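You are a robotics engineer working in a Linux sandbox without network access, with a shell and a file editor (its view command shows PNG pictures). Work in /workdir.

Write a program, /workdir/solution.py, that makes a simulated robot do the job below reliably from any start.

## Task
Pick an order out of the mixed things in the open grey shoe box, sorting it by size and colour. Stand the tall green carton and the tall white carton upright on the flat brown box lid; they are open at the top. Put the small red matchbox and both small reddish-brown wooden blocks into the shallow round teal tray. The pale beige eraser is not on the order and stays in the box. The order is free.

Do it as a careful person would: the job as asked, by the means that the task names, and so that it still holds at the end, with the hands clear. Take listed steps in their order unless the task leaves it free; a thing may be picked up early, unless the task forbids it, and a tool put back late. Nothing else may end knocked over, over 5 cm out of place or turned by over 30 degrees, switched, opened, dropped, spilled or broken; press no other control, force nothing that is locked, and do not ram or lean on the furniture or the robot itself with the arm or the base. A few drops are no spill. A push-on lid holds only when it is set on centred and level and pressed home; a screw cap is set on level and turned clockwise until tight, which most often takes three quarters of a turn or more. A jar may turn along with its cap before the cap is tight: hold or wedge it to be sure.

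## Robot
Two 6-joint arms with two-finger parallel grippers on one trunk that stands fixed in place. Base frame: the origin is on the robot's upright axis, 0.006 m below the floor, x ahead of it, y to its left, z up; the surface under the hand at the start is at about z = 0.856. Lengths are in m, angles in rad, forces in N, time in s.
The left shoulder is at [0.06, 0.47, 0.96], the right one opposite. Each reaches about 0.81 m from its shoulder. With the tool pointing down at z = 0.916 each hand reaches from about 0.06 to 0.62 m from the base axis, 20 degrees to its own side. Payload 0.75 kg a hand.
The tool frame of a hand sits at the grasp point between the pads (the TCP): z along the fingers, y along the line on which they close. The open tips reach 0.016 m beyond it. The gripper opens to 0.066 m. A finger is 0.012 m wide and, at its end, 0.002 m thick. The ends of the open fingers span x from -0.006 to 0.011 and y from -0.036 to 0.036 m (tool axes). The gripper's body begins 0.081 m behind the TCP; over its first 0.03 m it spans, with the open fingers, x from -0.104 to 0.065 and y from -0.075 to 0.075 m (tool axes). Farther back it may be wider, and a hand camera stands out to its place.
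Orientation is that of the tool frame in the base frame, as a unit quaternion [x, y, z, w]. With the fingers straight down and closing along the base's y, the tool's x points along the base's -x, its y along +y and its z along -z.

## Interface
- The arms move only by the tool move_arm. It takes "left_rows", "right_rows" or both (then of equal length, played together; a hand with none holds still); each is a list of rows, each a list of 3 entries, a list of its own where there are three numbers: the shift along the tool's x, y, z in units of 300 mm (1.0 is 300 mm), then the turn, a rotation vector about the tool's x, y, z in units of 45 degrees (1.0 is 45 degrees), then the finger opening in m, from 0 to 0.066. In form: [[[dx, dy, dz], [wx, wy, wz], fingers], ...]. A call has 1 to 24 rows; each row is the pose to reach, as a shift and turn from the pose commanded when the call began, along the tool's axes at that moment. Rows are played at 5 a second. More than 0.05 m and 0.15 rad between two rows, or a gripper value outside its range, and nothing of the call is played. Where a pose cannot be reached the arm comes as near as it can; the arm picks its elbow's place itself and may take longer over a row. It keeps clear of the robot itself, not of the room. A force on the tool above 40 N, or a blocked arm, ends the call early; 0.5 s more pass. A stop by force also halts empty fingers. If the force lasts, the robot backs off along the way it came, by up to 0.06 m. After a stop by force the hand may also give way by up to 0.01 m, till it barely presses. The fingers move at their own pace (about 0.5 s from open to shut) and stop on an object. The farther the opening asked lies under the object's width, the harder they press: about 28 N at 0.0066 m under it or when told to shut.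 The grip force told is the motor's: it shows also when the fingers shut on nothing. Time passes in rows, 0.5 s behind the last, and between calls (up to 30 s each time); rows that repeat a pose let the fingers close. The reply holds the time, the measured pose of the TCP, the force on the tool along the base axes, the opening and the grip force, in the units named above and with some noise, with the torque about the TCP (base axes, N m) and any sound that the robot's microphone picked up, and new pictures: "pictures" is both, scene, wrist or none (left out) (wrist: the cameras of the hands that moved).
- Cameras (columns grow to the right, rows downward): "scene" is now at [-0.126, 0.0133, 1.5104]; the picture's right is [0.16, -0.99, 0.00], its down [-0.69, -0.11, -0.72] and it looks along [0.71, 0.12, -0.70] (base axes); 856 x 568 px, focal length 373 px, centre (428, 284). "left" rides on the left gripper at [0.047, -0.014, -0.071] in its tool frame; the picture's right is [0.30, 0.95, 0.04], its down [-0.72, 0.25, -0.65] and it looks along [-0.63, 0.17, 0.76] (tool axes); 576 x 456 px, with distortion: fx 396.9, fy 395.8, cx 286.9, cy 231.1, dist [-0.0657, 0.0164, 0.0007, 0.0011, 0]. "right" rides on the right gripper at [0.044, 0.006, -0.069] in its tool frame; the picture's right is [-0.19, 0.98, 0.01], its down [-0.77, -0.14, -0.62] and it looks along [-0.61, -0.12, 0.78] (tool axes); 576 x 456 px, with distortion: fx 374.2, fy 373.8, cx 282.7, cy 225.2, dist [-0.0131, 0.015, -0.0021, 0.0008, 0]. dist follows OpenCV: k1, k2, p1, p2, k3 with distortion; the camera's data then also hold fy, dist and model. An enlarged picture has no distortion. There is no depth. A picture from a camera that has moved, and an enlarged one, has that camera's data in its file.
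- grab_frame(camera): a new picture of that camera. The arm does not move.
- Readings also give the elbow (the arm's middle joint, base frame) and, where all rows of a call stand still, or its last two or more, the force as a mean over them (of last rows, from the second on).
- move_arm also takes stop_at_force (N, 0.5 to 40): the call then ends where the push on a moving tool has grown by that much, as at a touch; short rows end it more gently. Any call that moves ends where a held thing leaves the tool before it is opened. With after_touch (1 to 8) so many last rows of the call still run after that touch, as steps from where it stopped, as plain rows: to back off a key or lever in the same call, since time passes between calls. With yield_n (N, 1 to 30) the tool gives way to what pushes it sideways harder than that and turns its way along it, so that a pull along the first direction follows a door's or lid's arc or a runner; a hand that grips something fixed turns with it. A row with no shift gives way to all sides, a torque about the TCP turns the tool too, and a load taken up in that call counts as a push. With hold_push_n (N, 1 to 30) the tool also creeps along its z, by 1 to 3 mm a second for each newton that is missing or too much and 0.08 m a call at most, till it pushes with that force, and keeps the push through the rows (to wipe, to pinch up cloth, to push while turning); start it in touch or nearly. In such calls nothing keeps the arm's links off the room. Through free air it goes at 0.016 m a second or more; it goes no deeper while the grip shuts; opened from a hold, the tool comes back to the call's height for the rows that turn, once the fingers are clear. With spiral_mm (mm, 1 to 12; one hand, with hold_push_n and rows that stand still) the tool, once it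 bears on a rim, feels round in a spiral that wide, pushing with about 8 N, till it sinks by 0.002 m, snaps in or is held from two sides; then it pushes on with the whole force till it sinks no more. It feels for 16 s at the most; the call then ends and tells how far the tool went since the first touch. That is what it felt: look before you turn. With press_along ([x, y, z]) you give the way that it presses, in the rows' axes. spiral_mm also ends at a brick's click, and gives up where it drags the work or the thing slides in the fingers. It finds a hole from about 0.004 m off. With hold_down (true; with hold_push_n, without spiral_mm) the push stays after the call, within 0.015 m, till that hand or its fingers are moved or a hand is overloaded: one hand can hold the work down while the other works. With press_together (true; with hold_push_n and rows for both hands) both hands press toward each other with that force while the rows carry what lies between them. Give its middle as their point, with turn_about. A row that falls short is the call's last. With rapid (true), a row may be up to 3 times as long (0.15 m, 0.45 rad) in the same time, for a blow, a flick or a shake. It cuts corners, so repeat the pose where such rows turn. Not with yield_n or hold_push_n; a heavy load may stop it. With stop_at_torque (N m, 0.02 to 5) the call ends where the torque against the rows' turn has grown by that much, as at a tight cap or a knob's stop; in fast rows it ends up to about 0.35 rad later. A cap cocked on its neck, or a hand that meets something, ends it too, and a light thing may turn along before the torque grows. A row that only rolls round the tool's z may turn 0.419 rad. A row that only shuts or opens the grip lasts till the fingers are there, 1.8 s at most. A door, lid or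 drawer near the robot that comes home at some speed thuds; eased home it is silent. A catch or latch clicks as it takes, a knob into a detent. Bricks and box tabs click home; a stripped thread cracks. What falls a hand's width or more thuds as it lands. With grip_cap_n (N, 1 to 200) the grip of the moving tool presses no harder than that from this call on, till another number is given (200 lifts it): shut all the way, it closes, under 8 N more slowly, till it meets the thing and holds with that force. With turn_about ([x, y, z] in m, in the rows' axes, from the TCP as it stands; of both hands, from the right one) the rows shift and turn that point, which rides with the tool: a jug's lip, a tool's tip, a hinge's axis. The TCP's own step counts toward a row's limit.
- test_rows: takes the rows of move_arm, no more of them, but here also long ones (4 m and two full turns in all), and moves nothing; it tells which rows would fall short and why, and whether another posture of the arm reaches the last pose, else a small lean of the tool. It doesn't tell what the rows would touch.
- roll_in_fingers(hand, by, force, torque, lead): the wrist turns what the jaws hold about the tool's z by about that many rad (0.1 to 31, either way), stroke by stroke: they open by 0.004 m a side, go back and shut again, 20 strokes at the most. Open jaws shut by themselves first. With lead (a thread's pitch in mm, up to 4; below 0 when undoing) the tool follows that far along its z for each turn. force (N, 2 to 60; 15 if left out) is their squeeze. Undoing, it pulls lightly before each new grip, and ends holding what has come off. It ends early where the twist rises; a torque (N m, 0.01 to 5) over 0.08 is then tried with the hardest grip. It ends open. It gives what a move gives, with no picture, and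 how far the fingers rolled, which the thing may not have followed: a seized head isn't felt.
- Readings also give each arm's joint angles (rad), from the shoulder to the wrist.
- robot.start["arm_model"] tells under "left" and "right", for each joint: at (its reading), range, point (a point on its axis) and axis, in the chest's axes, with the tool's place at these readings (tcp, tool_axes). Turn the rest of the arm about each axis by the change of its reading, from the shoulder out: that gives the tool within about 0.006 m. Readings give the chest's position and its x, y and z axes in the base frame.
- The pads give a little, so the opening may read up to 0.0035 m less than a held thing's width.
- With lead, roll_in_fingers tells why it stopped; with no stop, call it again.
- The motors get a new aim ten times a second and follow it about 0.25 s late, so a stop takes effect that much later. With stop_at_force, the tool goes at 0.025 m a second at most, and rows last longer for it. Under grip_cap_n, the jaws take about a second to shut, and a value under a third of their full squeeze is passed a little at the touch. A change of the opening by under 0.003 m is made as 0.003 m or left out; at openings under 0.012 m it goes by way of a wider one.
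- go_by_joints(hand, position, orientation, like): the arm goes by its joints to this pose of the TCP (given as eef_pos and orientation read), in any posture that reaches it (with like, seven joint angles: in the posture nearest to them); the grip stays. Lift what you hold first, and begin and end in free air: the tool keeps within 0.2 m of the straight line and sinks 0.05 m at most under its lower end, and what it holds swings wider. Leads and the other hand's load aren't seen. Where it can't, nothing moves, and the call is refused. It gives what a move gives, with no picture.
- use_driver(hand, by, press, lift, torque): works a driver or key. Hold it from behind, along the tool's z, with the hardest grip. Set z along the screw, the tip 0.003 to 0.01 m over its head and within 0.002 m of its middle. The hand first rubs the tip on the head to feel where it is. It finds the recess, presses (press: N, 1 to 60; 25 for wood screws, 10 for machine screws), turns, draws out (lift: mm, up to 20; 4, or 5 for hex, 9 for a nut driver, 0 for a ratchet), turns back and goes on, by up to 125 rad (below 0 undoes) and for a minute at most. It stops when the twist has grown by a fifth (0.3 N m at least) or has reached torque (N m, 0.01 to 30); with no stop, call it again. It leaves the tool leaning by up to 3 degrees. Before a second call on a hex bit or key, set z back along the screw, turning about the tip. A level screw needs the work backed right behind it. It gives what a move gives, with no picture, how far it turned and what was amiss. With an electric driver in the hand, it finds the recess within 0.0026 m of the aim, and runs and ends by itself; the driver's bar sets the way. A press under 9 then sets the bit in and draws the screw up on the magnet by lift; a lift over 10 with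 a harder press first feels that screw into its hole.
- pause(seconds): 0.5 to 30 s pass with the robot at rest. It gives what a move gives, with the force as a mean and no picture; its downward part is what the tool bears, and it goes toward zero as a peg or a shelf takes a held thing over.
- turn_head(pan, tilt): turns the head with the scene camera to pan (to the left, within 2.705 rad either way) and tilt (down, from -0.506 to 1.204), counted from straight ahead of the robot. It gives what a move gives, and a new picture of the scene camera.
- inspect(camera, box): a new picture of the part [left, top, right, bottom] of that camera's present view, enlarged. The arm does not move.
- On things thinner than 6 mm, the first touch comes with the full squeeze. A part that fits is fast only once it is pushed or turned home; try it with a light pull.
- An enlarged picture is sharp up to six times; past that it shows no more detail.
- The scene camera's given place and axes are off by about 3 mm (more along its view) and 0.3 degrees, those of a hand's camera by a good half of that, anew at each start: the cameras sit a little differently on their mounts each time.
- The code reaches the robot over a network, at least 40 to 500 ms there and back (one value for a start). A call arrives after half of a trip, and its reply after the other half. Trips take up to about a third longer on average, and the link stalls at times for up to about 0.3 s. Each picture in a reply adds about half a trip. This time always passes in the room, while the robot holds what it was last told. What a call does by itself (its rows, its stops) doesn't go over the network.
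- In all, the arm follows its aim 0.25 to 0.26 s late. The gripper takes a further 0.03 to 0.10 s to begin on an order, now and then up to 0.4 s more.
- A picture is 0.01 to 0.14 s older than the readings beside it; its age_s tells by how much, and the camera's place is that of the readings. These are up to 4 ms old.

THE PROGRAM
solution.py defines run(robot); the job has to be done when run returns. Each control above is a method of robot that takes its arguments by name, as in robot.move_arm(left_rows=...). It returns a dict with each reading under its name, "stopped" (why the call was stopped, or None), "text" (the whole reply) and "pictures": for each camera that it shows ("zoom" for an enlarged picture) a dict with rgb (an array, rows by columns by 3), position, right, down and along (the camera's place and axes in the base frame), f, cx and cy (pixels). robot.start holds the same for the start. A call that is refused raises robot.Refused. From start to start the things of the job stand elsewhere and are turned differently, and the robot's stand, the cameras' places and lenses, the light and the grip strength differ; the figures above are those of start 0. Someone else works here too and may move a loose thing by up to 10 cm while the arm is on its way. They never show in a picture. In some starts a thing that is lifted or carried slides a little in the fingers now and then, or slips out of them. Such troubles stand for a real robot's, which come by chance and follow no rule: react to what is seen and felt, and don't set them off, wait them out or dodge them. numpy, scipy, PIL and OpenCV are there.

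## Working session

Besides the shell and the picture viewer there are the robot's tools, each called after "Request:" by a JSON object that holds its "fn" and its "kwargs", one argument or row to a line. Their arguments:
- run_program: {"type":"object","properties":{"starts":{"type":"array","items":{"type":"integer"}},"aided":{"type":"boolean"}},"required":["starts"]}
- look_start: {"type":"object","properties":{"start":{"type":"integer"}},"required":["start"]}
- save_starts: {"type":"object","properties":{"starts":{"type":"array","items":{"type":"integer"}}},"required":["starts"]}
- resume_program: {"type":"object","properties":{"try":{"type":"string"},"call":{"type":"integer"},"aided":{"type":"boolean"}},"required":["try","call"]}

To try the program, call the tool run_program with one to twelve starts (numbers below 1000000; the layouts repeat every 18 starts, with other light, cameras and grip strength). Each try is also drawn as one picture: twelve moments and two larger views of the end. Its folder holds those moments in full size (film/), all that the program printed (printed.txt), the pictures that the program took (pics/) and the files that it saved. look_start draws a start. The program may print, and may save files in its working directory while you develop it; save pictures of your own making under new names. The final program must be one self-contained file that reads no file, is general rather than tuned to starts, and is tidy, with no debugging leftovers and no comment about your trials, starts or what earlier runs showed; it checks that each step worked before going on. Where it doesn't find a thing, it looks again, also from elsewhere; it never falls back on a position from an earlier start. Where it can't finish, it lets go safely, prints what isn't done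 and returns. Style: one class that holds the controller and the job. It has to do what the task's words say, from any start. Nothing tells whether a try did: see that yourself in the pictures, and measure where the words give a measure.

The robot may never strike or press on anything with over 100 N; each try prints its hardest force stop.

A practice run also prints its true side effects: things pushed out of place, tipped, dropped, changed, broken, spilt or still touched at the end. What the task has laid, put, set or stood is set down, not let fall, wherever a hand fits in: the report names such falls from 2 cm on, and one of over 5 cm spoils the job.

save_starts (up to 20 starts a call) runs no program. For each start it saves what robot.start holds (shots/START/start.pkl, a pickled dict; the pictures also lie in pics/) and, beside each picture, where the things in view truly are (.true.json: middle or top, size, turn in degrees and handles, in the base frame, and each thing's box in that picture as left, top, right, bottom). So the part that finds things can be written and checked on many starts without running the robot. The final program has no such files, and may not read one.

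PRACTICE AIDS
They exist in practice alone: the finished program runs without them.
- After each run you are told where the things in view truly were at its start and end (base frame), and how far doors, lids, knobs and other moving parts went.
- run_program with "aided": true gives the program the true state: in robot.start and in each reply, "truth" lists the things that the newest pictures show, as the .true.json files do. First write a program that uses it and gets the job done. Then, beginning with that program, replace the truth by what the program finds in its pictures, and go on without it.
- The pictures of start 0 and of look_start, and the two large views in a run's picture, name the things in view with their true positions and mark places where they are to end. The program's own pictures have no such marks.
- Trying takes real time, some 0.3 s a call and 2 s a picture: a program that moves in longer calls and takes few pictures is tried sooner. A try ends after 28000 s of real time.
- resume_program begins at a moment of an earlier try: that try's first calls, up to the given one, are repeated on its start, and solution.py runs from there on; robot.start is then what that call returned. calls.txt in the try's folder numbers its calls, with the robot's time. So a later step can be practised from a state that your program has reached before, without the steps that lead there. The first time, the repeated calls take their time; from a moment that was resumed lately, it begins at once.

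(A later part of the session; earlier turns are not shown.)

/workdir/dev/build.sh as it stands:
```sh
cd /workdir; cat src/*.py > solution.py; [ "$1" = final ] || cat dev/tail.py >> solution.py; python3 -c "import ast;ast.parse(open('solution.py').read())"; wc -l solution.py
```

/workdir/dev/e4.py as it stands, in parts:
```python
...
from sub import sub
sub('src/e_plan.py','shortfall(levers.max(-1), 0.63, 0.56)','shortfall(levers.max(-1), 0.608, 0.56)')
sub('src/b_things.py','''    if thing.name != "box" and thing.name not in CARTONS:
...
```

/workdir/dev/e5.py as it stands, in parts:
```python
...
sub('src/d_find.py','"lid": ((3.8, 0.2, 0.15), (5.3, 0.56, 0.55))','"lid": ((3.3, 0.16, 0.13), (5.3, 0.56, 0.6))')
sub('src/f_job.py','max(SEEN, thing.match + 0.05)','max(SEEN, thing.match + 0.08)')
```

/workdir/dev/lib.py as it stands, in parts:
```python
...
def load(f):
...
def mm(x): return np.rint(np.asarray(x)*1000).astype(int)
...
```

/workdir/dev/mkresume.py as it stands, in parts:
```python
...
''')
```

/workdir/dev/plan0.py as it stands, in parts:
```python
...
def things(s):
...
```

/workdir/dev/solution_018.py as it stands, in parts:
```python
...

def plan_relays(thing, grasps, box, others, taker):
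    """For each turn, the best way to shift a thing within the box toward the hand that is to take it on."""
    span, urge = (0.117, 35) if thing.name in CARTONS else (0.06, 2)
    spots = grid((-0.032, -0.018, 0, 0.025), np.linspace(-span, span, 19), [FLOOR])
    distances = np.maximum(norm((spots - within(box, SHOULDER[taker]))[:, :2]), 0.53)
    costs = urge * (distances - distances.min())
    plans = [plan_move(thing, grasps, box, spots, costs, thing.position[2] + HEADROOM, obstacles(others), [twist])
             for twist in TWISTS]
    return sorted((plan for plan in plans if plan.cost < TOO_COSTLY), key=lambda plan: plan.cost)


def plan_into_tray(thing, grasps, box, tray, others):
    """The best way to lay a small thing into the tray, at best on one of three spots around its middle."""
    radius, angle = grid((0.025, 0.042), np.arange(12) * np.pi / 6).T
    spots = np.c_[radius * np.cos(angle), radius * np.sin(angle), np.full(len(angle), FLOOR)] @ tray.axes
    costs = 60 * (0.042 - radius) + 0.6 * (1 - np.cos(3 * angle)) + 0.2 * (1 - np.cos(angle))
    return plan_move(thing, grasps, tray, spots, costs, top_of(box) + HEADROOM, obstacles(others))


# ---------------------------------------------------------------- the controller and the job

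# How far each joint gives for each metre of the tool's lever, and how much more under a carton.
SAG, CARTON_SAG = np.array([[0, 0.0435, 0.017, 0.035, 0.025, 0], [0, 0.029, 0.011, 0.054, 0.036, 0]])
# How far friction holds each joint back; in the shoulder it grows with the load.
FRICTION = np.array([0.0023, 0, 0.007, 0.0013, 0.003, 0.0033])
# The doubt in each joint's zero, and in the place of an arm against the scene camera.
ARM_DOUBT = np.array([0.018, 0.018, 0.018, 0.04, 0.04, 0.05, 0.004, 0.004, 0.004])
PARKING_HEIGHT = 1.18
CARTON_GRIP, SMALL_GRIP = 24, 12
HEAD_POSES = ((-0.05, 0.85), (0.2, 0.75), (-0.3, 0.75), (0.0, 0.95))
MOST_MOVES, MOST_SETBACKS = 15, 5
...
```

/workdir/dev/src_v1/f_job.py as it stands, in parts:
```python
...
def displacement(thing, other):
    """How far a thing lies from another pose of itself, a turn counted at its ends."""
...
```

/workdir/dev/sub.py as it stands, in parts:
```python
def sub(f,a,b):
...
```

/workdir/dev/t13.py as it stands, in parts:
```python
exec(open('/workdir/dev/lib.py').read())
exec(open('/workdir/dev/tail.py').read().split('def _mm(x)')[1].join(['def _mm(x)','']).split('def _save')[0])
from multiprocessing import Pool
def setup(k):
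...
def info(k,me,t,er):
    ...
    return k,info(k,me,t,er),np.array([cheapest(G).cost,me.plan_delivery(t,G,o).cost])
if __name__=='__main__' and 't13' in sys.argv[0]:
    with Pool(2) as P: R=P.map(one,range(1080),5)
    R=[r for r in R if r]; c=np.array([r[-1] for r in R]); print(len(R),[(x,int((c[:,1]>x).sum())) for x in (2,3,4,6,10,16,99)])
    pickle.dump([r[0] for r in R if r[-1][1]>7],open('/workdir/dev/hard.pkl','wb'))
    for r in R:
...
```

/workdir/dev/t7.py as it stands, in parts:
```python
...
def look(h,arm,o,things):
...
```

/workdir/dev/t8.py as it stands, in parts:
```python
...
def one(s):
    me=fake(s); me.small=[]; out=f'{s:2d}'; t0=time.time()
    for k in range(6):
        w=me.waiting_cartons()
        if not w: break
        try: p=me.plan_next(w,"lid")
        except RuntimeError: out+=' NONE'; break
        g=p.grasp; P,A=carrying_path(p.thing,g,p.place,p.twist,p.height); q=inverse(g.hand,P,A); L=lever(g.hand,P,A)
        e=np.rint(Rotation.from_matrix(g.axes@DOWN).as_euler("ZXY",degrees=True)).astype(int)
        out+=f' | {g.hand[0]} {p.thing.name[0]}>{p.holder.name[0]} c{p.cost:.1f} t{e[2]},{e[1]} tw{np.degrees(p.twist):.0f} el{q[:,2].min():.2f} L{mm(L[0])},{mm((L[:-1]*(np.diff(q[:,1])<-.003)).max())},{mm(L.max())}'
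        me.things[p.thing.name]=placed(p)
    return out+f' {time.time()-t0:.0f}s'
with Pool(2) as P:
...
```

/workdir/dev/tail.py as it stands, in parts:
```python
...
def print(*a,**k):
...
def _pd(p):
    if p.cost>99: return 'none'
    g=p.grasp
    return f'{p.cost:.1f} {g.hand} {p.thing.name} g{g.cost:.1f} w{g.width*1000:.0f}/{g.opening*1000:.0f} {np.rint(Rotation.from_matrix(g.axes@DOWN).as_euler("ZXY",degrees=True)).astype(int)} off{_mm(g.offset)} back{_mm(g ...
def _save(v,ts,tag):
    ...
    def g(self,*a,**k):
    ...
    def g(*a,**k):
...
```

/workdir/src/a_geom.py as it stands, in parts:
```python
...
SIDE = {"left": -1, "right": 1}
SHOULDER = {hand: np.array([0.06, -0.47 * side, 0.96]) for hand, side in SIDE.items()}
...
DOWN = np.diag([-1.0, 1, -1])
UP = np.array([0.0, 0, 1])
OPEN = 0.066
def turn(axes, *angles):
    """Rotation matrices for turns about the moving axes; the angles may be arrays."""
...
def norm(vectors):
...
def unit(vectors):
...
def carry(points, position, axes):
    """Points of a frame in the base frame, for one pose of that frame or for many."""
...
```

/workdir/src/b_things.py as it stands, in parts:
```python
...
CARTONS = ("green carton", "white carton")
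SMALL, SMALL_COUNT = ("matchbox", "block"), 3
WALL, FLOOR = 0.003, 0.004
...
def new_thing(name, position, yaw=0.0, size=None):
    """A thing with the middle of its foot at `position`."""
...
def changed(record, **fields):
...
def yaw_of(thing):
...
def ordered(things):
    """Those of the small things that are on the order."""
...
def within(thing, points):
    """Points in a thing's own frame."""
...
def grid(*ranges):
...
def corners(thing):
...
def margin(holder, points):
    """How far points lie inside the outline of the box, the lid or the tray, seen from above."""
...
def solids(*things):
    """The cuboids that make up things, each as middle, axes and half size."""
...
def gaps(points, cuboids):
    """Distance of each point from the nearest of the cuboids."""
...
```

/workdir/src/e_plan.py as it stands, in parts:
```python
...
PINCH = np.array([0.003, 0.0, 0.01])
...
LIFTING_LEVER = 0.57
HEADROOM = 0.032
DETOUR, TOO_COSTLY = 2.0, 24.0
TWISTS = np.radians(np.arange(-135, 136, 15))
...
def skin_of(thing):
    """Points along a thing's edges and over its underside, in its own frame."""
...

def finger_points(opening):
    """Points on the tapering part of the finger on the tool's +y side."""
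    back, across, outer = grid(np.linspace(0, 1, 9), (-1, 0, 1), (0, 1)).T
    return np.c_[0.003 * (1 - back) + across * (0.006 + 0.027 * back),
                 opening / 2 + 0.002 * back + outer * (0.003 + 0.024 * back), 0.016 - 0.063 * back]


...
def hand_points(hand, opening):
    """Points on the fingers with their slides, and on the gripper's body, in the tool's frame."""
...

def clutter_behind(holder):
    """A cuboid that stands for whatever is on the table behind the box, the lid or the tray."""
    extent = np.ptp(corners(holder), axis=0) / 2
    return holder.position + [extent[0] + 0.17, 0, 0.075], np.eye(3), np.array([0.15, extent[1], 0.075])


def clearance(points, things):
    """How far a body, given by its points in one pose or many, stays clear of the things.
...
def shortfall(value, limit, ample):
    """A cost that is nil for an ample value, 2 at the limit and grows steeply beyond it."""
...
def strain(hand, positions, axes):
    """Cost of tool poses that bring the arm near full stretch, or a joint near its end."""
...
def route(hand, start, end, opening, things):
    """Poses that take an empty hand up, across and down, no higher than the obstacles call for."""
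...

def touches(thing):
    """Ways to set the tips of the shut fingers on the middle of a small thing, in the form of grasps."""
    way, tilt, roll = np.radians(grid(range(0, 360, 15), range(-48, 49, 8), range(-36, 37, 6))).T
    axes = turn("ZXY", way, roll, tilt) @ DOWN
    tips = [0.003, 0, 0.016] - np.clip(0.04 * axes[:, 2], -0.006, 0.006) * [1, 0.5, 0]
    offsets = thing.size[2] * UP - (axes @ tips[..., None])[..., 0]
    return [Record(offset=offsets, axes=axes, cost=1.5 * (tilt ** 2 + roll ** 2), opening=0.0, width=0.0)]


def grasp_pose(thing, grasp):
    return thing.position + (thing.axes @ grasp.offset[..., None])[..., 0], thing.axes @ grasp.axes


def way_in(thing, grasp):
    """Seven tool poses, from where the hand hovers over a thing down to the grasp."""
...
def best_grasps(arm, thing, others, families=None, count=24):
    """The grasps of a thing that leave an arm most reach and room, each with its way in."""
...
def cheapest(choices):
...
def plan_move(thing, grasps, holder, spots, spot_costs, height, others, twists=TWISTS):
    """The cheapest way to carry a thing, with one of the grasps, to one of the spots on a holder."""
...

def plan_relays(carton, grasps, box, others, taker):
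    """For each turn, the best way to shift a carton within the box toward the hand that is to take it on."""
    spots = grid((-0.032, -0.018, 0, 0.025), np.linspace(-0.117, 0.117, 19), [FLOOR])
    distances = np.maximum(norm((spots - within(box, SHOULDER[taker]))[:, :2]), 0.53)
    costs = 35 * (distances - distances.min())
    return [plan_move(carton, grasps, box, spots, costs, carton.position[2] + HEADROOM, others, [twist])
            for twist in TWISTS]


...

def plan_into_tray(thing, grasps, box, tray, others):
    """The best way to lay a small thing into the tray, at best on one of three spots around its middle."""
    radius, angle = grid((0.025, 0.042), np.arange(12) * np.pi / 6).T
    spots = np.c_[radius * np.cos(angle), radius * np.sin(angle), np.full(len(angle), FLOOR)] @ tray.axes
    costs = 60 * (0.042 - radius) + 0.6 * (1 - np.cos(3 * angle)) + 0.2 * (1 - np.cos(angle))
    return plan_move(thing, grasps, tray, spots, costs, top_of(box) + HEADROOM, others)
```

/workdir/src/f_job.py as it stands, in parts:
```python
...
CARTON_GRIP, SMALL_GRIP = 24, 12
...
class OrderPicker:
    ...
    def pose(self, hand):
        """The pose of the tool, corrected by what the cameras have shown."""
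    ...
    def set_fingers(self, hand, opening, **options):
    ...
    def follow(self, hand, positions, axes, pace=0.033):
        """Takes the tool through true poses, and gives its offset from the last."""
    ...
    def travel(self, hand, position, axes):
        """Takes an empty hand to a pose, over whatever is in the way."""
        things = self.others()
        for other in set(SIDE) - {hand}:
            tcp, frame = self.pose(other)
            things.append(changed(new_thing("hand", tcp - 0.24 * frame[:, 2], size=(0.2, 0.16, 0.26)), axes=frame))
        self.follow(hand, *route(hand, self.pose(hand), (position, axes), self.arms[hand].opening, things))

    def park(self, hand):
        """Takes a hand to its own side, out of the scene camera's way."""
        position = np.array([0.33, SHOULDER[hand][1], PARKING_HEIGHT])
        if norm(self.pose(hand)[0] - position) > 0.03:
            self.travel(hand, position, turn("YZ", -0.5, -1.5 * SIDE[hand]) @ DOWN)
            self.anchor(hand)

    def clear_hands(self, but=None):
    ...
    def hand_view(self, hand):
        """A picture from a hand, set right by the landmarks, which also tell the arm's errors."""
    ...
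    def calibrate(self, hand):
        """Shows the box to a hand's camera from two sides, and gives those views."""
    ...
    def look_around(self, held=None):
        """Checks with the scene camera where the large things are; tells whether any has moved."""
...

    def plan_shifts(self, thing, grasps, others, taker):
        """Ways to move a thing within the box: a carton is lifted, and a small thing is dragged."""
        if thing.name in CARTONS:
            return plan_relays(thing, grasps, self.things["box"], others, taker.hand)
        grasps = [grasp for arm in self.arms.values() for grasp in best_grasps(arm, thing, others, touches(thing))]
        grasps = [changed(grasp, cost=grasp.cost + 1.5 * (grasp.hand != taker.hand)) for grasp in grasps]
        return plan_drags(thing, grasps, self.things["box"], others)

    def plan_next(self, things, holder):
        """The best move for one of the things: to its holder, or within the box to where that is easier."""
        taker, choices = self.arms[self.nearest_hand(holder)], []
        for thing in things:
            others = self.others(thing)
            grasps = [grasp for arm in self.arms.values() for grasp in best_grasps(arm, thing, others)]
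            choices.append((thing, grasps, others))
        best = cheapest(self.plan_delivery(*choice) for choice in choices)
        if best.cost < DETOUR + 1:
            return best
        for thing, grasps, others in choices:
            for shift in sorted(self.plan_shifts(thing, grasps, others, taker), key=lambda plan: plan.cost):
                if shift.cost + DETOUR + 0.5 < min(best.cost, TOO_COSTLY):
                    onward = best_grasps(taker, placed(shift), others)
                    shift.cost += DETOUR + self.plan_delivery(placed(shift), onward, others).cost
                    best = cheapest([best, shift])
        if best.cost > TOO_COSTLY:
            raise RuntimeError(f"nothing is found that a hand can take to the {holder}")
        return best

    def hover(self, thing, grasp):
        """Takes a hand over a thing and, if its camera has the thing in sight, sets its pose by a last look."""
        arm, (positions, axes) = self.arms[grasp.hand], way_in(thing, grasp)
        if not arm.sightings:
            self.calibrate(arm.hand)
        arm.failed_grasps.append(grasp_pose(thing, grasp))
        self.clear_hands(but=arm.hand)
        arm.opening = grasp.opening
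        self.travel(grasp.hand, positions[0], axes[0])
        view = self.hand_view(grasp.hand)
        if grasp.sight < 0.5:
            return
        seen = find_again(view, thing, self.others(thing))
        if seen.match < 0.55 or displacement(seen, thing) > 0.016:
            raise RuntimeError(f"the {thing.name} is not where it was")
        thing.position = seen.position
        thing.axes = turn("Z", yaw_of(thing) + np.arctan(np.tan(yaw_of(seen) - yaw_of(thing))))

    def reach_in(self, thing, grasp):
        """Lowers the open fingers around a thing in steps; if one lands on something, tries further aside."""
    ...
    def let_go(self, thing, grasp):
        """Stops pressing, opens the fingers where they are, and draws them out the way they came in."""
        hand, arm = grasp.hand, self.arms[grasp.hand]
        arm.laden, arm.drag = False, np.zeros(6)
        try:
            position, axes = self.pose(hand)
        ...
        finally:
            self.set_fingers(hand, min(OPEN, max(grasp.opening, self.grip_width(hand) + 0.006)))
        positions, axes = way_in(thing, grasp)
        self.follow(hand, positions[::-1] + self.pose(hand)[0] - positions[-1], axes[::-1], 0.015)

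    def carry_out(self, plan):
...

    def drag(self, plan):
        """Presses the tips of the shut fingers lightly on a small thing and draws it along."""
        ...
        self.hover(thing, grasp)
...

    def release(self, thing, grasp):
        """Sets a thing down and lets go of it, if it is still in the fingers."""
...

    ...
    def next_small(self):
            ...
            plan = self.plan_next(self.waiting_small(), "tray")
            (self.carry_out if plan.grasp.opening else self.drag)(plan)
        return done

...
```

```bash
cd /workdir && cat > /tmp/ed.py <<'E'
import sys; sys.path.insert(0,'dev')
from sub import sub
P='src/e_plan.py'; J='src/f_job.py'
def cut(f,a,b,new):
    s=open(f).read(); i=s.index(a); j=s.index(b,i); open(f,'w').write(s[:i]+new+s[j:])
cut(P,'def touches(','def grasp_pose(','''def pushes(thing, quarter):
    """Ways to set the shut fingers behind one side of a small thing, clear of the ground, in the form of grasps."""
    way, tilt, roll = np.radians(grid(range(0, 360, 15), range(-48, 49, 8), range(-42, 43, 6))).T
    axes, ahead = turn("ZXY", way, roll, tilt) @ DOWN, turn("Z", quarter * np.pi / 2)[0]
    finger = finger_points(0, 31)
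    points = carry(np.r_[finger, finger * [1, -1, 1]], np.zeros(3), axes)
    offsets = PUSHING_HEIGHT * UP - points[np.arange(len(axes)), points[..., 2].argmin(-1)]
    points += offsets[:, None]
    overhang = np.where(points[..., 2] < thing.size[2], points @ ahead, 0).max(-1)
    offsets -= (overhang[:, None] + abs(ahead) @ thing.size / 2 + 0.002) * ahead
    return Record(offset=offsets, axes=axes, cost=tilt ** 2 + roll ** 2 + 40 * overhang, opening=0.0, ahead=ahead)


''')
sub(P,'''def finger_points(opening):
    """Points on the tapering part of the finger on the tool's +y side."""
    back, across, outer = grid(np.linspace(0, 1, 9),''','''def finger_points(opening, rings=9):
    """Points on the tapering part of the finger on the tool's +y side."""
    back, across, outer = grid(np.linspace(0, 1, rings),''')
sub(P,'HEADROOM = 0.032','HEADROOM, PUSHING_HEIGHT = 0.032, 0.004')
cut(P,'def plan_relays(','def plan_into_tray(','''def plan_relays(thing, grasps, box, others, taker):
    """For each turn, the best way to lift a thing to a place in the box nearer to the hand that takes it on."""
    span, urge = (0.117, 35) if thing.name in CARTONS else (0.06, 2)
    spots = grid((-0.032, -0.018, 0, 0.025), np.linspace(-span, span, 19), [FLOOR])
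    distances = np.maximum(norm((spots - within(box, SHOULDER[taker]))[:, :2]), 0.53)
    costs = urge * (distances - distances.min())
    return [plan_move(thing, grasps, box, spots, costs, thing.position[2] + HEADROOM, others, [twist])
            for twist in TWISTS]


def plan_pushes(thing, grasps, others):
    """Ways to push a small thing from one side over the floor of the box, each with the best of the grasps."""
    plans = []
    for veer, length in itertools.product((-0.4, 0, 0.4), (0.035, 0.06)):
        ways = []
        for grasp in grasps:
            steps = np.linspace(0, length, 7)[:, None] * (thing.axes @ turn("Z", veer) @ grasp.ahead)
            trials = changed(thing, position=thing.position + steps)
            poses = grasp_pose(trials, grasp)
            room = clearance(carry(np.concatenate(hand_points(grasp.hand, 0)), *poses), others)
            costs = strain(grasp.hand, *poses) + shortfall(room, 0.001, 0.012)
            play = clearance(carry(skin_of(thing), trials.position, thing.axes), others)
            ways.append(Record(thing=thing, grasp=grasp, place=trials.position[-1], twist=0.0,
                               cost=grasp.cost + costs.max() - costs[0] + abs(veer)
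                               + shortfall(play.min() - min(play[0], 0.012), -0.004, 0)))
        plans.append(cheapest(ways))
    return plans


''')
cut(J,'    def plan_shifts(','    def plan_next(','''    def plan_shifts(self, thing, grasps, others, taker):
        """Ways to move a thing within the box, the cheapest first."""
        plans = plan_relays(thing, grasps, self.things["box"], others, taker.hand)
        if thing.name in SMALL:
            for quarter in range(4):
                behind = [grasp for arm in self.arms.values()
                          for grasp in best_grasps(arm, thing, others, [pushes(thing, quarter)], 12)]
                plans += plan_pushes(thing, behind, others)
        return sorted(plans, key=lambda plan: plan.cost)

''')
sub(J,'sorted(self.plan_shifts(thing, grasps, others, taker), key=lambda plan: plan.cost)','self.plan_shifts(thing, grasps, others, taker)')
cut(J,'    def drag(','    def release(','''    def push(self, plan):
        """Pushes a small thing along with the shut fingers, watching that the box stays where it is."""
        thing, grasp, hand, box = plan.thing, plan.grasp, plan.grasp.hand, self.things["box"]
        shift = plan.place - thing.position
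        self.hover(thing, grasp)
        position, axes = grasp_pose(thing, grasp)
        try:
            self.reach_in(thing, grasp)
            for share in np.linspace(0, 1, 2 + int(norm(shift) / 0.017))[1:]:
                self.follow(hand, position + share * shift, axes, 0.005)
                self.look_around()
                if displacement(self.things["box"], box) > 0.01:
                    raise RuntimeError(f"the box moves along with the {thing.name}")
        finally:
            self.withdraw(thing, grasp)

''')
sub(J,'self.drag','self.push')
sub(J,'''        """Stops pressing, opens the fingers where they are, and draws them out the way they came in."""''','''        """Stops pressing, opens the fingers where they are, and draws them out."""''')
sub(J,'''        positions, axes = way_in(thing, grasp)
        self.follow(hand, positions[::-1] + self.pose(hand)[0] - positions[-1], axes[::-1], 0.015)
''','''        self.withdraw(thing, grasp)

    def withdraw(self, thing, grasp):
        """Draws the fingers out the way they came in, from wherever they are."""
        positions, axes = way_in(thing, grasp)
        self.follow(grasp.hand, positions[::-1] + self.pose(grasp.hand)[0] - positions[-1], axes[::-1], 0.015)
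''')
sub('dev/tail.py','w{g.width*1000:.0f}','w{getattr(g,"width",0)*1000:.0f}')
sub('dev/tail.py','DRAG','PUSH')
E
python /tmp/ed.py; python dev/t16.py
cat > dev/t18.py <<'E'
exec(open('/workdir/dev/t13.py').read())
def two(k):
    me,t,er=setup(k); t0=time.time()
    try: p=me.plan_next([t],'tray'); r=_pd(p).replace(t.name+' ','').split(' off')[0]+' '+getattr(getattr(p,'holder',0),'name','PUSH')+str(mm(p.place-t.position)[:2])
    except RuntimeError: r='NONE'
    return info(k,me,t,er)+' | '+r+f' {time.time()-t0:.0f}s'
if __name__=='__main__':
    with Pool(2) as P:
        for r in P.imap(two,[int(a) for a in sys.argv[1:]] or pickle.load(open('/workdir/dev/hard.pkl','rb'))): print(' '.join(r.split()),flush=True)
E
OMP_NUM_THREADS=1 timeout 560 python dev/t18.py
```

```text
none 1.1662428379058838
9.5 left matchbox g5.0 w31/53 [-20  10  48] off[ 9 -4 17] back[ 18 -16  49] -> box[387 -46 854] tw30 18.8264799118042
none 1.269582986831665
53 match [ 273 -274] in[ -65 -106] y90 walls[28 27] er83 | 6.4 right g3.7 w0/0 [-165 42 8] PUSH[35 -1] 22s
69 match [343 -56] in[ -66 -113] y89 walls[27 20] er84 | 8.3 left g5.3 w28/50 [-20 15 48] box[45 56] 20s
75 block [ 446 -263] in[ 79 -128] y100 walls[10 2] er2 | NONE 7s
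85 block [ 437 -117] in[ -45 -122] y89 walls[45 8] er60 | 9.5 right g8.0 w32/54 [ 0 -10 -8] tray[ 28 -292] 10s
99 block [ 331 -116] in[ -80 -115] y57 walls[ 2 15] er85 | 9.2 left g4.0 w29/51 [-20 -15 48] box[72 71] 24s
151 block [ 257 -222] in[ -77 -119] y98 walls[12 11] er88 | 9.8 right g5.7 w51/66 [110 10 -48] box[ 48 165] 19s
157 match [ 452 -106] in[ -30 -112] y120 walls[52 16] er35 | 13.2 right g12.2 w29/51 [160 -5 -8] tray[ 13 -303] 10s
161 match [ 276 -270] in[ -63 -101] y90 walls[30 31] er80 | 4.7 right g2.2 w0/0 [-75 12 -32] PUSH[35 -1] 19s
175 block [385 25] in[-85 24] y89 walls[ 6 106] er135 | 8.5 left g2.8 w54/66 [-90 10 -16] box[108 25] 26s
186 match [ 319 -217] in[ -77 -118] y90 walls[14 11] er93 | NONE 9s
195 match [325 93] in[-76 37] y89 walls[17 95] er141 | 2.8 left g0.2 w49/66 [ 90 0 -24] box[ 46 -35] 13s
208 block [ 314 -182] in[ -87 -103] y82 walls[ 4 29] er102 | 8.4 right g4.3 w47/66 [-70 -10 40] box[108 75] 19s
213 match [331 -51] in[ -78 -107] y89 walls[15 26] er96 | 23.0 left g19.0 w0/0 [-105 -42 16] PUSH[20 56] 16s
217 block [ 270 -131] in[ -86 -109] y84 walls[ 5 22] er99 | 10.0 right g5.5 w49/66 [110 15 -40] box[119 163] 16s
264 match [ 412 -210] in[ 82 -110] y84 walls[ 9 21] er7 | 13.7 right g12.3 w50/66 [-100 10 48] tray[ -52 -232] 15s
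268 block [ 315 -198] in[ -91 -105] y90 walls[ 1 27] er109 | 9.8 right g4.3 w50/66 [-80 15 -32] box[57 48] 17s
307 block [ 269 -149] in[ -86 -127] y84 walls[5 4] er99 | NONE 9s
360 block [335 -64] in[-91 -98] y93 walls[ 1 36] er107 | 22.9 right g18.3 w46/59 [ 90 10 -24] tray[ 77 -306] 12s
385 block [ 263 -217] in[ -71 -113] y98 walls[18 17] er82 | 6.6 right g3.9 w51/66 [-70 -10 40] box[97 78] 19s
389 match [ 303 -238] in[ -88 -103] y94 walls[ 3 27] er102 | NONE 18s
391 match [555 -85] in[ 75 -100] y120 walls[ 7 28] er7 | NONE 5s
411 match [315 -24] in[-92 -79] y89 walls[ 1 54] er110 | 8.7 left g3.4 w49/66 [ 90 10 -24] box[88 84] 23s
416 block [ 454 -246] in[ 76 -121] y91 walls[14 9] er1 | NONE 6s
422 match [328 -83] in[ -72 -101] y84 walls[17 27] er87 | 19.2 left g11.7 w31/53 [-20 10 48] box[58 36] 14s
440 match [330 37] in[-83 18] y84 walls[ 6 110] er130 | 4.8 left g0.5 w0/0 [105 0 -24] PUSH[ 7 -34] 27s
458 match [334 32] in[-78 14] y84 walls[ 11 114] er124 | 4.4 left g0.6 w0/0 [105 6 -24] PUSH[ 7 -34] 28s
481 block [557 -81] in[ 77 -96] y104 walls[ 8 31] er9 | NONE 7s
483 match [320 84] in[-82 28] y89 walls[ 11 105] er138 | 2.9 left g0.2 w49/66 [ 90 0 -24] box[64 9] 23s
504 block [342 -77] in[ -82 -110] y93 walls[10 24] er99 | NONE 11s
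535 match [ 445 -111] in[ -37 -117] y120 walls[45 12] er43 | 10.0 right g7.4 w29/51 [160 -10 -8] tray[ 20 -298] 10s
545 block [ 303 -148] in[ -76 -106] y113 walls[ 8 23] er84 | 4.5 right g1.6 w49/66 [ 90 10 -40] box[ 48 117] 21s
591 match [316 65] in[-87 10] y89 walls[ 6 123] er130 | 3.5 left g0.3 w49/66 [ 90 0 -24] box[86 22] 27s
593 match [ 353 -281] in[ 14 -110] y90 walls[79 22] er3 | 6.5 right g4.4 w0/0 [-90 36 -8] PUSH[ 1 35] 9s
607 block [ 431 -118] in[ -52 -122] y89 walls[39 8] er66 | 10.5 right g8.2 w32/54 [ 0 -15 -8] tray[ 34 -218] 10s
612 block [354 66] in[-80 33] y93 walls[ 12 100] er142 | 2.8 left g0.2 w46/66 [ 90 5 -24] box[ 79 -19] 18s
619 block [ 404 -210] in[ 70 -104] y107 walls[15 24] er7 | NONE 7s
627 block [418 -64] in[ 8 -125] y93 walls[82 6] er7 | 8.2 right g7.9 w31/44 [ 0 15 -16] tray[ 60 -298] 24s
661 match [555 -69] in[ 76 -84] y120 walls[ 6 44] er17 | 15.4 right g10.7 w0/0 [-75 -42 -16] PUSH[-34 49] 18s
668 block [ 388 -243] in[ 11 -115] y91 walls[80 15] er3 | 11.6 right g11.6 w32/54 [180 20 -16] tray[ 34 -240] 21s
677 match [ 327 -247] in[ -64 -113] y94 walls[27 17] er78 | 15.1 right g12.6 w0/0 [-165 42 8] PUSH[35 5] 11s
682 block [ 319 -198] in[ -86 -106] y90 walls[ 6 27] er104 | 7.6 right g3.8 w50/66 [-80 15 -32] box[52 48] 20s
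695 match [ 320 -258] in[ -71 -123] y94 walls[19 7] er85 | NONE 7s
697 block [ 400 -123] in[ -83 -125] y89 walls[8 5] er97 | NONE 10s
717 match [336 -61] in[ -73 -117] y89 walls[20 16] er91 | NONE 15s
732 match [ 255 -221] in[ -76 -118] y84 walls[15 13] er89 | 9.7 right g6.3 w28/50 [160 15 48] box[99 80] 20s
733 block [ 395 -125] in[ -88 -126] y89 walls[3 4] er102 | NONE 10s
751 block [ 415 -117] in[ -67 -119] y89 walls[23 11] er82 | NONE 10s
775 block [ 266 -145] in[ -89 -124] y84 walls[1 7] er102 | NONE 12s
787 block [ 397 -106] in[ -84 -107] y89 walls[ 6 23] er99 | NONE 10s
835 block [ 263 -217] in[ -71 -113] y98 walls[18 17] er82 | 6.5 right g3.9 w51/66 [-70 -10 40] box[98 78] 23s
897 match [332 95] in[-69 38] y89 walls[24 94] er137 | 2.6 left g0.2 w49/66 [ 90 0 -16] box[ 41 -70] 14s
903 block [ 287 -248] in[ -81 -122] y78 walls[7 8] er92 | 10.3 right g6.0 w29/42 [160 15 48] box[85 64] 20s
918 block [352 75] in[-83 42] y93 walls[ 9 91] er150 | 2.9 left g0.2 w46/66 [ 90 5 -24] box[102 -83] 19s
944 match [317 -77] in[-83 -96] y84 walls[ 6 32] er99 | NONE 11s
954 block [349 60] in[-86 27] y93 walls[ 7 106] er141 | 3.5 left g0.5 w46/66 [ 90 10 -32] box[105 -88] 20s
962 match [330 38] in[-82 19] y84 walls[ 7 109] er131 | 4.7 left g0.5 w0/0 [105 0 -24] PUSH[ 7 -34] 27s
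966 block [ 243 -207] in[ -88 -104] y86 walls[ 2 25] er101 | 7.4 right g5.3 w54/66 [100 15 -24] tray[ 54 -199] 21s
980 match [359 72] in[-57 56] y84 walls[32 72] er142 | 3.2 left g0.8 w55/66 [ 90 0 -16] box[ 20 -45] 15s
991 block [ 370 -156] in[ 15 -129] y94 walls[76 3] er2 | 14.8 right g14.8 w29/51 [ 0 -20 32] tray[ 34 -213] 22s
1021 match [557 -76] in[ 78 -91] y120 walls[ 5 37] er16 | 20.4 right g16.9 w0/0 [-75 -36 -16] PUSH[-34 49] 11s
1023 match [348 -74] in[ -62 -131] y89 walls[32 2] er79 | 8.0 left g4.6 w28/50 [160 -15 -48] box[ 24 106] 21s
1041 block [326 81] in[-76 25] y93 walls[ 15 106] er129 | 2.9 left g0.4 w51/66 [-90 0 -24] box[ 58 -15] 16s
1053 match [314 47] in[-76 48] y90 walls[16 84] er149 | 2.6 left g0.3 w50/66 [ 90 0 -24] box[ 65 -54] 18sTraceback (most recent call last):
  File "/workdir/dev/t16.py", line 7, in <module>
    print(_pd(me.plan_next([t],'tray')),time.time()-t0)
              ~~~~~~~~~~~~^^^^^^^^^^^^
  File "/workdir/src/f_job.py", line 369, in plan_next
    raise RuntimeError(f"nothing is found that a hand can take to the {holder}")
RuntimeError: nothing is found that a hand can take to the tray
```

```bash
cd /workdir && cat > dev/t19.py <<'E'
exec(open('/workdir/dev/lib.py').read())
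import re,os
pat=re.compile(r'(matchbox|block|eraser)\[ *(-?\d+) +(-?\d+) +(-?\d+)\] y(-?\d+) s\[(\d+) (\d+) (\d+)\]')
for R in sorted(glob.glob('runs/01[1-8]*')):
    if R[5:8] in('016','017') or not os.path.exists(R+'/log.txt'): continue
    scans={}
    for l in open(R+'/log.txt'):
        if ' small:' in l:
            n=int(l[1:].split()[0]); scans.setdefault(n,[]).extend(new_thing(m[0],np.array(m[1:4],float)/1e3,np.radians(float(m[4])),np.array(m[5:],float)/1e3) for m in pat.findall(l))
    prev=None
    for n,T in scans.items():
        f=glob.glob(f'{R}/d{n:03d}_right.pkl')
        if not f: continue
        box=pickle.load(open(f[0],'rb'))['things']['box']; T=[t for t in T if margin(box,t.position)>0]
        if prev and ordered(T):
            for t in T:
                if min(norm(t.position-p.position) for p in prev)>.03:
                    gone=[p for p in prev if p.name==t.name and abs(np.sin(yaw_of(p)-yaw_of(t)))<.06]
                    w=(box.size[:2]/2-abs(within(box,corners(t))[:,:2])).min(0)-WALL
                    if gone: print(R[5:],int(R.split('start')[1])%18,n,t.name,'from',mm(within(box,gone[0].position)[:2]),'to',mm(within(box,t.position)[:2]),'walls',mm(w),'others',mm(gaps(corners(t),solids(*[o for o in T if o is not t])).min()))
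        if ordered(T): prev=T
E
python dev/t19.py; ls -d runs/01[1-5]* runs/018* | wc -l
```

```text
012_start17 17 235 matchbox from [-55 -39] to [-84 -97] walls [ 8 34] others 100
012_start2 2 126 matchbox from [  3 -63] to [6 1] walls [ 74 124] others 21
015_start80 8 130 matchbox from [-51 -34] to [ -60 -124] walls [28  5] others 126
015_start84 12 124 block from [ 63 -27] to [64 55] walls [15 84] others 78
018_start1010 2 125 matchbox from [  2 -63] to [-11  16] walls [ 69 109] others 27
018_start1014 6 169 block from [ 73 -20] to [66 62] walls [24 69] others 105
018_start1016 8 132 matchbox from [-51 -33] to [ -69 -107] walls [20 21] others 82
018_start1018 10 161 matchbox from [  5 -40] to [-12  12] walls [ 69 115] others 25
018_start1019 11 123 block from [ -7 -49] to [22 -2] walls [ 68 130] others 9
018_start1022 14 201 matchbox from [-57 -30] to [ -62 -107] walls [25 22] others 1000
49
```

```bash
cd /workdir
cat > /tmp/ed.py <<'E'
import sys; sys.path.insert(0,'dev')
from sub import sub
P='src/e_plan.py'; J='src/f_job.py'
def cut(f,a,b,new):
    s=open(f).read(); i=s.index(a); j=s.index(b,i); open(f,'w').write(s[:i]+new+s[j:])
cut(P,'def pushes(','def grasp_pose(','''def touches(thing):
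    """Ways to set the tips of the shut fingers on the middle of a small thing, in the form of grasps."""
    way, tilt, roll = np.radians(grid(range(0, 360, 15), range(-40, 41, 8), range(-36, 37, 6))).T
    axes = turn("ZXY", way, roll, tilt) @ DOWN
    tips = [0.003, 0, 0.016] - np.clip(0.04 * axes[:, 2], -0.006, 0.006) * [1, 0.5, 0]
    offsets = thing.size[2] * UP - (axes @ tips[..., None])[..., 0]
    return [Record(offset=offsets, axes=axes, cost=tilt ** 2 + roll ** 2, opening=0.0)]


''')
sub(P,'def finger_points(opening, rings=9):','def finger_points(opening):'); sub(P,'np.linspace(0, 1, rings)','np.linspace(0, 1, 9)')
sub(P,'HEADROOM, PUSHING_HEIGHT = 0.032, 0.004','HEADROOM = 0.032')
sub(P,'''def clutter_behind(''','''def hand_bounds(hand, opening, position, axes):
    """An upright cuboid around a hand, as a thing."""
    points = carry(np.concatenate(hand_points(hand, opening)), position, axes)
    size = np.ptp(points, axis=0)
    return new_thing("hand", points.min(0) + size * [0.5, 0.5, 0], size=size + [0.02, 0.02, 0.1])


def clutter_behind(''')
cut(P,'def plan_pushes(','def plan_into_tray(','''def plan_brace(arm, box, others):
    """The best way for a hand to hold the box down by its floor while it keeps to its own end."""
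    end = np.sign(within(box, SHOULDER[arm.hand])[1]) * box.axes[:, 1]
    rest = changed(box, name="rest", position=box.position - 0.15 * end, size=np.array([0.6, 0.4, 0.4]))
    spots = [new_thing("spot", box.position + span * end + FLOOR * UP, yaw_of(box), (0, 0, 0)) for span in (0.1, 0.12)]
    return cheapest(Record(thing=spot, grasp=grasp, cost=grasp.cost)
                    for spot in spots for grasp in best_grasps(arm, spot, others + [rest], touches(spot)))


def plan_drags(arm, thing, brace, others):
    """Ways to drag a small thing over the floor of the box, toward the hand that holds the box down."""
    grasp = brace.grasp
    others = others + [hand_bounds(grasp.hand, 0, *grasp_pose(brace.thing, grasp))]
    grasps, cloud = best_grasps(arm, thing, others, touches(thing), 60), np.concatenate(hand_points(arm.hand, 0))
    ahead, plans = unit((brace.thing.position - thing.position) * [1, 1, 0]), []
    for veer, length in itertools.product((-0.5, -0.25, 0, 0.25, 0.5), (0.035, 0.055, 0.075)):
        places = thing.position + np.linspace(0, length, 7)[:, None] * (turn("Z", veer) @ ahead)
        play = clearance(carry(skin_of(thing), places, thing.axes), others)
        basic = 0.5 * brace.cost + veer ** 2 + shortfall(play.min() - min(play[0], 0.012), -0.004, 0)
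        ways = []
        for grasp in grasps:
            poses = grasp_pose(changed(thing, position=places), grasp)
            costs = strain(arm.hand, *poses) + shortfall(clearance(carry(cloud, *poses), others), 0.001, 0.012)
            ways.append(Record(thing=thing, grasp=grasp, brace=brace, place=places[-1], twist=0.0,
                               cost=basic + grasp.cost + costs.max() - costs[0]))
        plans.append(cheapest(ways))
    return plans


''')
cut(J,'        if thing.name in SMALL:\n            for quarter','        return sorted(plans','''        if thing.name in SMALL and margin(box, thing.position) > 0:
            for arm, helper in itertools.permutations(self.arms.values()):
                brace = plan_brace(helper, box, others + [thing])
                if brace.cost < TOO_COSTLY:
                    plans += plan_drags(arm, thing, brace, others)
''')
sub(J,'        plans = plan_relays(thing, grasps, self.things["box"], others, taker.hand)\n','        box = self.things["box"]\n        plans = plan_relays(thing, grasps, box, others, taker.hand)\n')
cut(J,'        things = self.others()\n','    def park(','''        things = self.others() + [hand_bounds(other, OPEN, *self.pose(other)) for other in SIDE if other != hand]
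        self.follow(hand, *route(hand, self.pose(hand), (position, axes), self.arms[hand].opening, things))

''')
cut(J,'    def push(','    def release(','''    def press(self, thing, grasp):
        """Lowers the shut fingers until they bear lightly on a thing; gives how far below it they are aimed."""
        position, axes = grasp_pose(thing, grasp)
        for depth in np.arange(-0.006, 0.026, 0.004):
            if self.follow(grasp.hand, position - depth * UP, axes, 0.006)[2] > 0.007:
                return depth
        raise RuntimeError(f"the {grasp.hand} hand does not feel the {thing.name}")

    def drag(self, plan):
        """Draws a small thing along under the tips of the fingers, while the other hand holds the box down."""
        thing, grasp, brace = plan.thing, plan.grasp, plan.brace
        self.hover(thing, grasp)
        self.arms[brace.grasp.hand].opening = 0
        self.travel(brace.grasp.hand, *(part[0] for part in way_in(brace.thing, brace.grasp)))
        try:
            self.press(brace.thing, brace.grasp)
            places = np.linspace(thing.position, plan.place, 7) - self.press(thing, grasp) * UP
            self.follow(grasp.hand, *grasp_pose(changed(thing, position=places), grasp), 0.005)
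        finally:
            self.withdraw(thing, grasp)
            self.withdraw(brace.thing, brace.grasp)

''')
sub(J,'self.push','self.drag')
sub('dev/tail.py','PUSH','DRAG')
sub('dev/t18.py',"'PUSH')+str(mm(p.place-t.position)[:2])","'DRAG')+str(mm(p.place-t.position)[:2])+(f' b{p.brace.cost:.1f}' if hasattr(p,'brace') else '')")
E
python /tmp/ed.py; python dev/t16.py; OMP_NUM_THREADS=1 timeout 560 python dev/t18.py 53 69 75 85 151 157 186 213 307 389 391 416 422 481 504 535 593 619 697 717 751 944
```

```text
none 1.1424498558044434
9.5 left matchbox g5.0 w31/53 [-20  10  48] off[ 9 -4 17] back[ 18 -16  49] -> box[387 -46 854] tw30 16.61316990852356
none 1.1108577251434326
15.9 right matchbox g2.3 w0/0 [165 -24 -16] off[-5 -3 32] back[ -4 -15  34] -> DRAG[332 -55 854] tw0 16.32034659385681
53 match [ 273 -274] in[ -65 -106] y90 walls[28 27] er83 | 18.3 right g13.6 w50/66 [110 -5 40] tray[ 33 -233] 17s
69 match [343 -56] in[ -66 -113] y89 walls[27 20] er84 | 8.3 left g5.3 w28/50 [-20 15 48] box[45 56] 18s
75 block [ 446 -263] in[ 79 -128] y100 walls[10 2] er2 | NONE 4s
85 block [ 437 -117] in[ -45 -122] y89 walls[45 8] er60 | 9.5 right g8.0 w32/54 [ 0 -10 -8] tray[ 28 -292] 9s
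151 block [ 257 -222] in[ -77 -119] y98 walls[12 11] er88 | 9.6 right g1.1 w0/0 [165 -24 -16] DRAG[30 46] b11.8 25s
157 match [ 452 -106] in[ -30 -112] y120 walls[52 16] er35 | 13.2 right g12.2 w29/51 [160 -5 -8] tray[ 13 -303] 14s
186 match [ 319 -217] in[ -77 -118] y90 walls[14 11] er93 | 11.6 right g2.1 w0/0 [165 -24 -24] DRAG[36 42] b11.8 15s
213 match [331 -51] in[ -78 -107] y89 walls[15 26] er96 | NONE 11s
307 block [ 269 -149] in[ -86 -127] y84 walls[5 4] er99 | 13.8 right g1.0 w0/0 [180 -30 -24] DRAG[43 35] b19.9 14s
389 match [ 303 -238] in[ -88 -103] y94 walls[ 3 27] er102 | NONE 14s
391 match [555 -85] in[ 75 -100] y120 walls[ 7 28] er7 | 13.0 right g1.9 w0/0 [180 24 -24] DRAG[-34 43] b13.1 9s
416 block [ 454 -246] in[ 76 -121] y91 walls[14 9] er1 | 16.4 right g1.7 w0/0 [165 24 -8] DRAG[ 8 54] b22.2 10s
422 match [328 -83] in[ -72 -101] y84 walls[17 27] er87 | 16.2 right g2.3 w0/0 [165 -24 -16] DRAG[ 6 35] b19.9 19s
481 block [557 -81] in[ 77 -96] y104 walls[ 8 31] er9 | 12.3 right g1.4 w0/0 [-165 30 -24] DRAG[-6 34] b13.1 8s
504 block [342 -77] in[ -82 -110] y93 walls[10 24] er99 | 16.0 right g2.3 w0/0 [180 -18 0] DRAG[14 32] b19.7 13s
535 match [ 445 -111] in[ -37 -117] y120 walls[45 12] er43 | 10.0 right g7.4 w29/51 [160 -10 -8] tray[ 20 -298] 9s
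593 match [ 353 -281] in[ 14 -110] y90 walls[79 22] er3 | NONE 4s
619 block [ 404 -210] in[ 70 -104] y107 walls[15 24] er7 | 10.0 right g1.3 w0/0 [180 24 -16] DRAG[-2 55] b11.8 12s
697 block [ 400 -123] in[ -83 -125] y89 walls[8 5] er97 | NONE 12s
717 match [336 -61] in[ -73 -117] y89 walls[20 16] er91 | NONE 11s
751 block [ 415 -117] in[ -67 -119] y89 walls[23 11] er82 | 13.6 right g2.2 w0/0 [-90 12 0] DRAG[-3 55] b13.1 15s
944 match [317 -77] in[-83 -96] y84 walls[ 6 32] er99 | 16.5 right g2.7 w0/0 [165 -24 -16] DRAG[16 31] b19.9 12s
```

```bash
cd /workdir && cat > /tmp/ed.py <<'E'
import sys; sys.path.insert(0,'dev')
from sub import sub
P='src/e_plan.py'; J='src/f_job.py'
def cut(f,a,b,new):
    s=open(f).read(); i=s.index(a); j=s.index(b,i); open(f,'w').write(s[:i]+new+s[j:])
cut(P,'def plan_brace(','def plan_drags(','''def plan_brace(arm, box, others):
    """The best way for a hand to hold the box by its near wall, leaning out over its own end."""
    near, end = np.sign(within(box, SHOULDER[arm.hand])[:2])
    spot = [near * (box.size[0] - WALL) / 2, end * (box.size[1] / 2 - 0.055), box.size[2] - 0.014]
    wall = new_thing("wall", box.position + box.axes @ spot, yaw_of(box) + end * np.pi / 2, (0.02, WALL, 0.014))
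    tilt, way = np.radians(grid(range(0, 31, 10), (0, 180))).T
    axes = turn("YZ", tilt, way) @ DOWN
    family = Record(offset=-axes @ PINCH, axes=axes, cost=2 * (tilt.max() - tilt), opening=0.04)
    grasp = cheapest(best_grasps(arm, wall, [other for other in others if other is not box], [family]))
    return Record(thing=wall, grasp=grasp, cost=grasp.cost)


''')
s=open(P).read().replace('the hand that holds the box down','the hand that holds the box'); open(P,'w').write(s)
sub(J,'plan_brace(helper, box, others + [thing])','plan_brace(helper, box, others)')
cut(J,'    def drag(','    def release(','''    def drag(self, plan):
        """Draws a small thing along under the tips of the fingers, while the other hand holds the box."""
        thing, grasp, wall, hold = plan.thing, plan.grasp, plan.brace.thing, plan.brace.grasp
        self.hover(thing, grasp)
        self.approach(wall, hold)
        try:
            self.reach_in(wall, hold)
            self.set_fingers(hold.hand, 0, grip_cap_n=SMALL_GRIP)
            places = np.linspace(thing.position, plan.place, 7) - self.press(thing, grasp) * UP
            self.follow(grasp.hand, *grasp_pose(changed(thing, position=places), grasp), 0.005)
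        finally:
            try:
                self.withdraw(thing, grasp)
            finally:
                self.let_go(wall, hold)

''')
cut(J,'    def hover(','        if grasp.sight < 0.5','''    def approach(self, thing, grasp):
        """Takes a hand to where its way in begins."""
        positions, axes = way_in(thing, grasp)
        self.arms[grasp.hand].opening = grasp.opening
        self.travel(grasp.hand, positions[0], axes[0])

    def hover(self, thing, grasp):
        """Takes a hand over a thing and, if its camera has the thing in sight, sets its pose by a last look."""
        arm = self.arms[grasp.hand]
        if not arm.sightings:
            self.calibrate(arm.hand)
        arm.failed_grasps.append(grasp_pose(thing, grasp))
        self.clear_hands(but=arm.hand)
        self.approach(thing, grasp)
        view = self.hand_view(arm.hand)
''')
E
python /tmp/ed.py; python dev/t16.py; OMP_NUM_THREADS=1 timeout 560 python dev/t18.py 53 69 75 85 151 157 186 213 307 389 391 416 422 481 504 535 593 619 697 717 751 944
```

```text
none 0.9444530010223389
5.7 right matchbox g2.0 w0/0 [60 18 -8] off[ 5  4 31] back[ 9 -8 35] -> DRAG[338 -53 854] tw0 12.106236934661865
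none 0.9445528984069824
6.2 right matchbox g2.3 w0/0 [165 -24 -16] off[-5 -3 32] back[ -4 -15  34] -> DRAG[333 -56 854] tw0 10.183152437210083
53 match [ 273 -274] in[ -65 -106] y90 walls[28 27] er83 | 3.0 right g0.4 w0/0 [-15 -24 -24] DRAG[ 4 55] b0.0 16s
69 match [343 -56] in[ -66 -113] y89 walls[27 20] er84 | 8.3 left g5.3 w28/50 [-20 15 48] box[45 56] 14s
75 block [ 446 -263] in[ 79 -128] y100 walls[10 2] er2 | 5.1 right g1.1 w0/0 [120 -30 -8] DRAG[-9 74] b0.0 7s
85 block [ 437 -117] in[ -45 -122] y89 walls[45 8] er60 | 6.9 right g2.4 w0/0 [-90 12 0] DRAG[-19 51] b0.0 14s
151 block [ 257 -222] in[ -77 -119] y98 walls[12 11] er88 | 3.5 right g0.8 w0/0 [105 18 -40] DRAG[ 7 55] b0.0 18s
157 match [ 452 -106] in[ -30 -112] y120 walls[52 16] er35 | 9.1 right g1.8 w0/0 [150 -6 0] DRAG[-6 34] b0.0 10s
186 match [ 319 -217] in[ -77 -118] y90 walls[14 11] er93 | 4.3 right g0.5 w0/0 [105 24 -32] DRAG[14 53] b0.0 14s
213 match [331 -51] in[ -78 -107] y89 walls[15 26] er96 | 15.2 right g8.6 w0/0 [165 -18 -8] DRAG[ 2 35] b0.0 9s
307 block [ 269 -149] in[ -86 -127] y84 walls[5 4] er99 | 3.8 right g1.0 w0/0 [180 -30 -24] DRAG[11 54] b0.0 11s
389 match [ 303 -238] in[ -88 -103] y94 walls[ 3 27] er102 | 3.7 right g0.6 w0/0 [-90 24 -32] DRAG[ 3 35] b0.0 20s
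391 match [555 -85] in[ 75 -100] y120 walls[ 7 28] er7 | 4.5 right g1.7 w0/0 [-60 -30 -16] DRAG[-40 63] b0.0 5s
416 block [ 454 -246] in[ 76 -121] y91 walls[14 9] er1 | 20.8 right g0.6 w0/0 [-45 -30 -8] DRAG[-8 34] b0.0 5s
422 match [328 -83] in[ -72 -101] y84 walls[17 27] er87 | 5.5 right g2.0 w0/0 [75 18 -8] DRAG[ 6 34] b0.0 26s
481 block [557 -81] in[ 77 -96] y104 walls[ 8 31] er9 | 5.4 right g1.1 w0/0 [-45 -36 -16] DRAG[-18 52] b0.0 6s
504 block [342 -77] in[ -82 -110] y93 walls[10 24] er99 | 6.5 right g2.3 w0/0 [180 -18 0] DRAG[11 54] b0.0 28s
535 match [ 445 -111] in[ -37 -117] y120 walls[45 12] er43 | 10.0 right g7.4 w29/51 [160 -10 -8] tray[ 20 -298] 12s
593 match [ 353 -281] in[ 14 -110] y90 walls[79 22] er3 | 2.5 right g0.2 w0/0 [ 15 0 -24] DRAG[-16 31] b0.0 6s
619 block [ 404 -210] in[ 70 -104] y107 walls[15 24] er7 | 3.5 right g0.6 w0/0 [-60 -24 -8] DRAG[-14 74] b0.0 9s
697 block [ 400 -123] in[ -83 -125] y89 walls[8 5] er97 | 19.3 right g8.5 w0/0 [ 0 -18 -8] DRAG[ 2 35] b0.0 13s
717 match [336 -61] in[ -73 -117] y89 walls[20 16] er91 | 20.9 right g16.3 w0/0 [180 -18 0] DRAG[ 1 35] b0.0 20s
751 block [ 415 -117] in[ -67 -119] y89 walls[23 11] er82 | 6.9 right g2.2 w0/0 [-90 12 0] DRAG[-1 55] b0.0 15s
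944 match [317 -77] in[-83 -96] y84 walls[ 6 32] er99 | 5.8 right g2.3 w0/0 [45 24 -8] DRAG[ 8 34] b0.0 11s
```

```bash
cd /workdir; bash dev/build.sh; python dev/mkresume.py runs/018_start1016/d180_scene.pkl
```

```text
1672 solution.py
```

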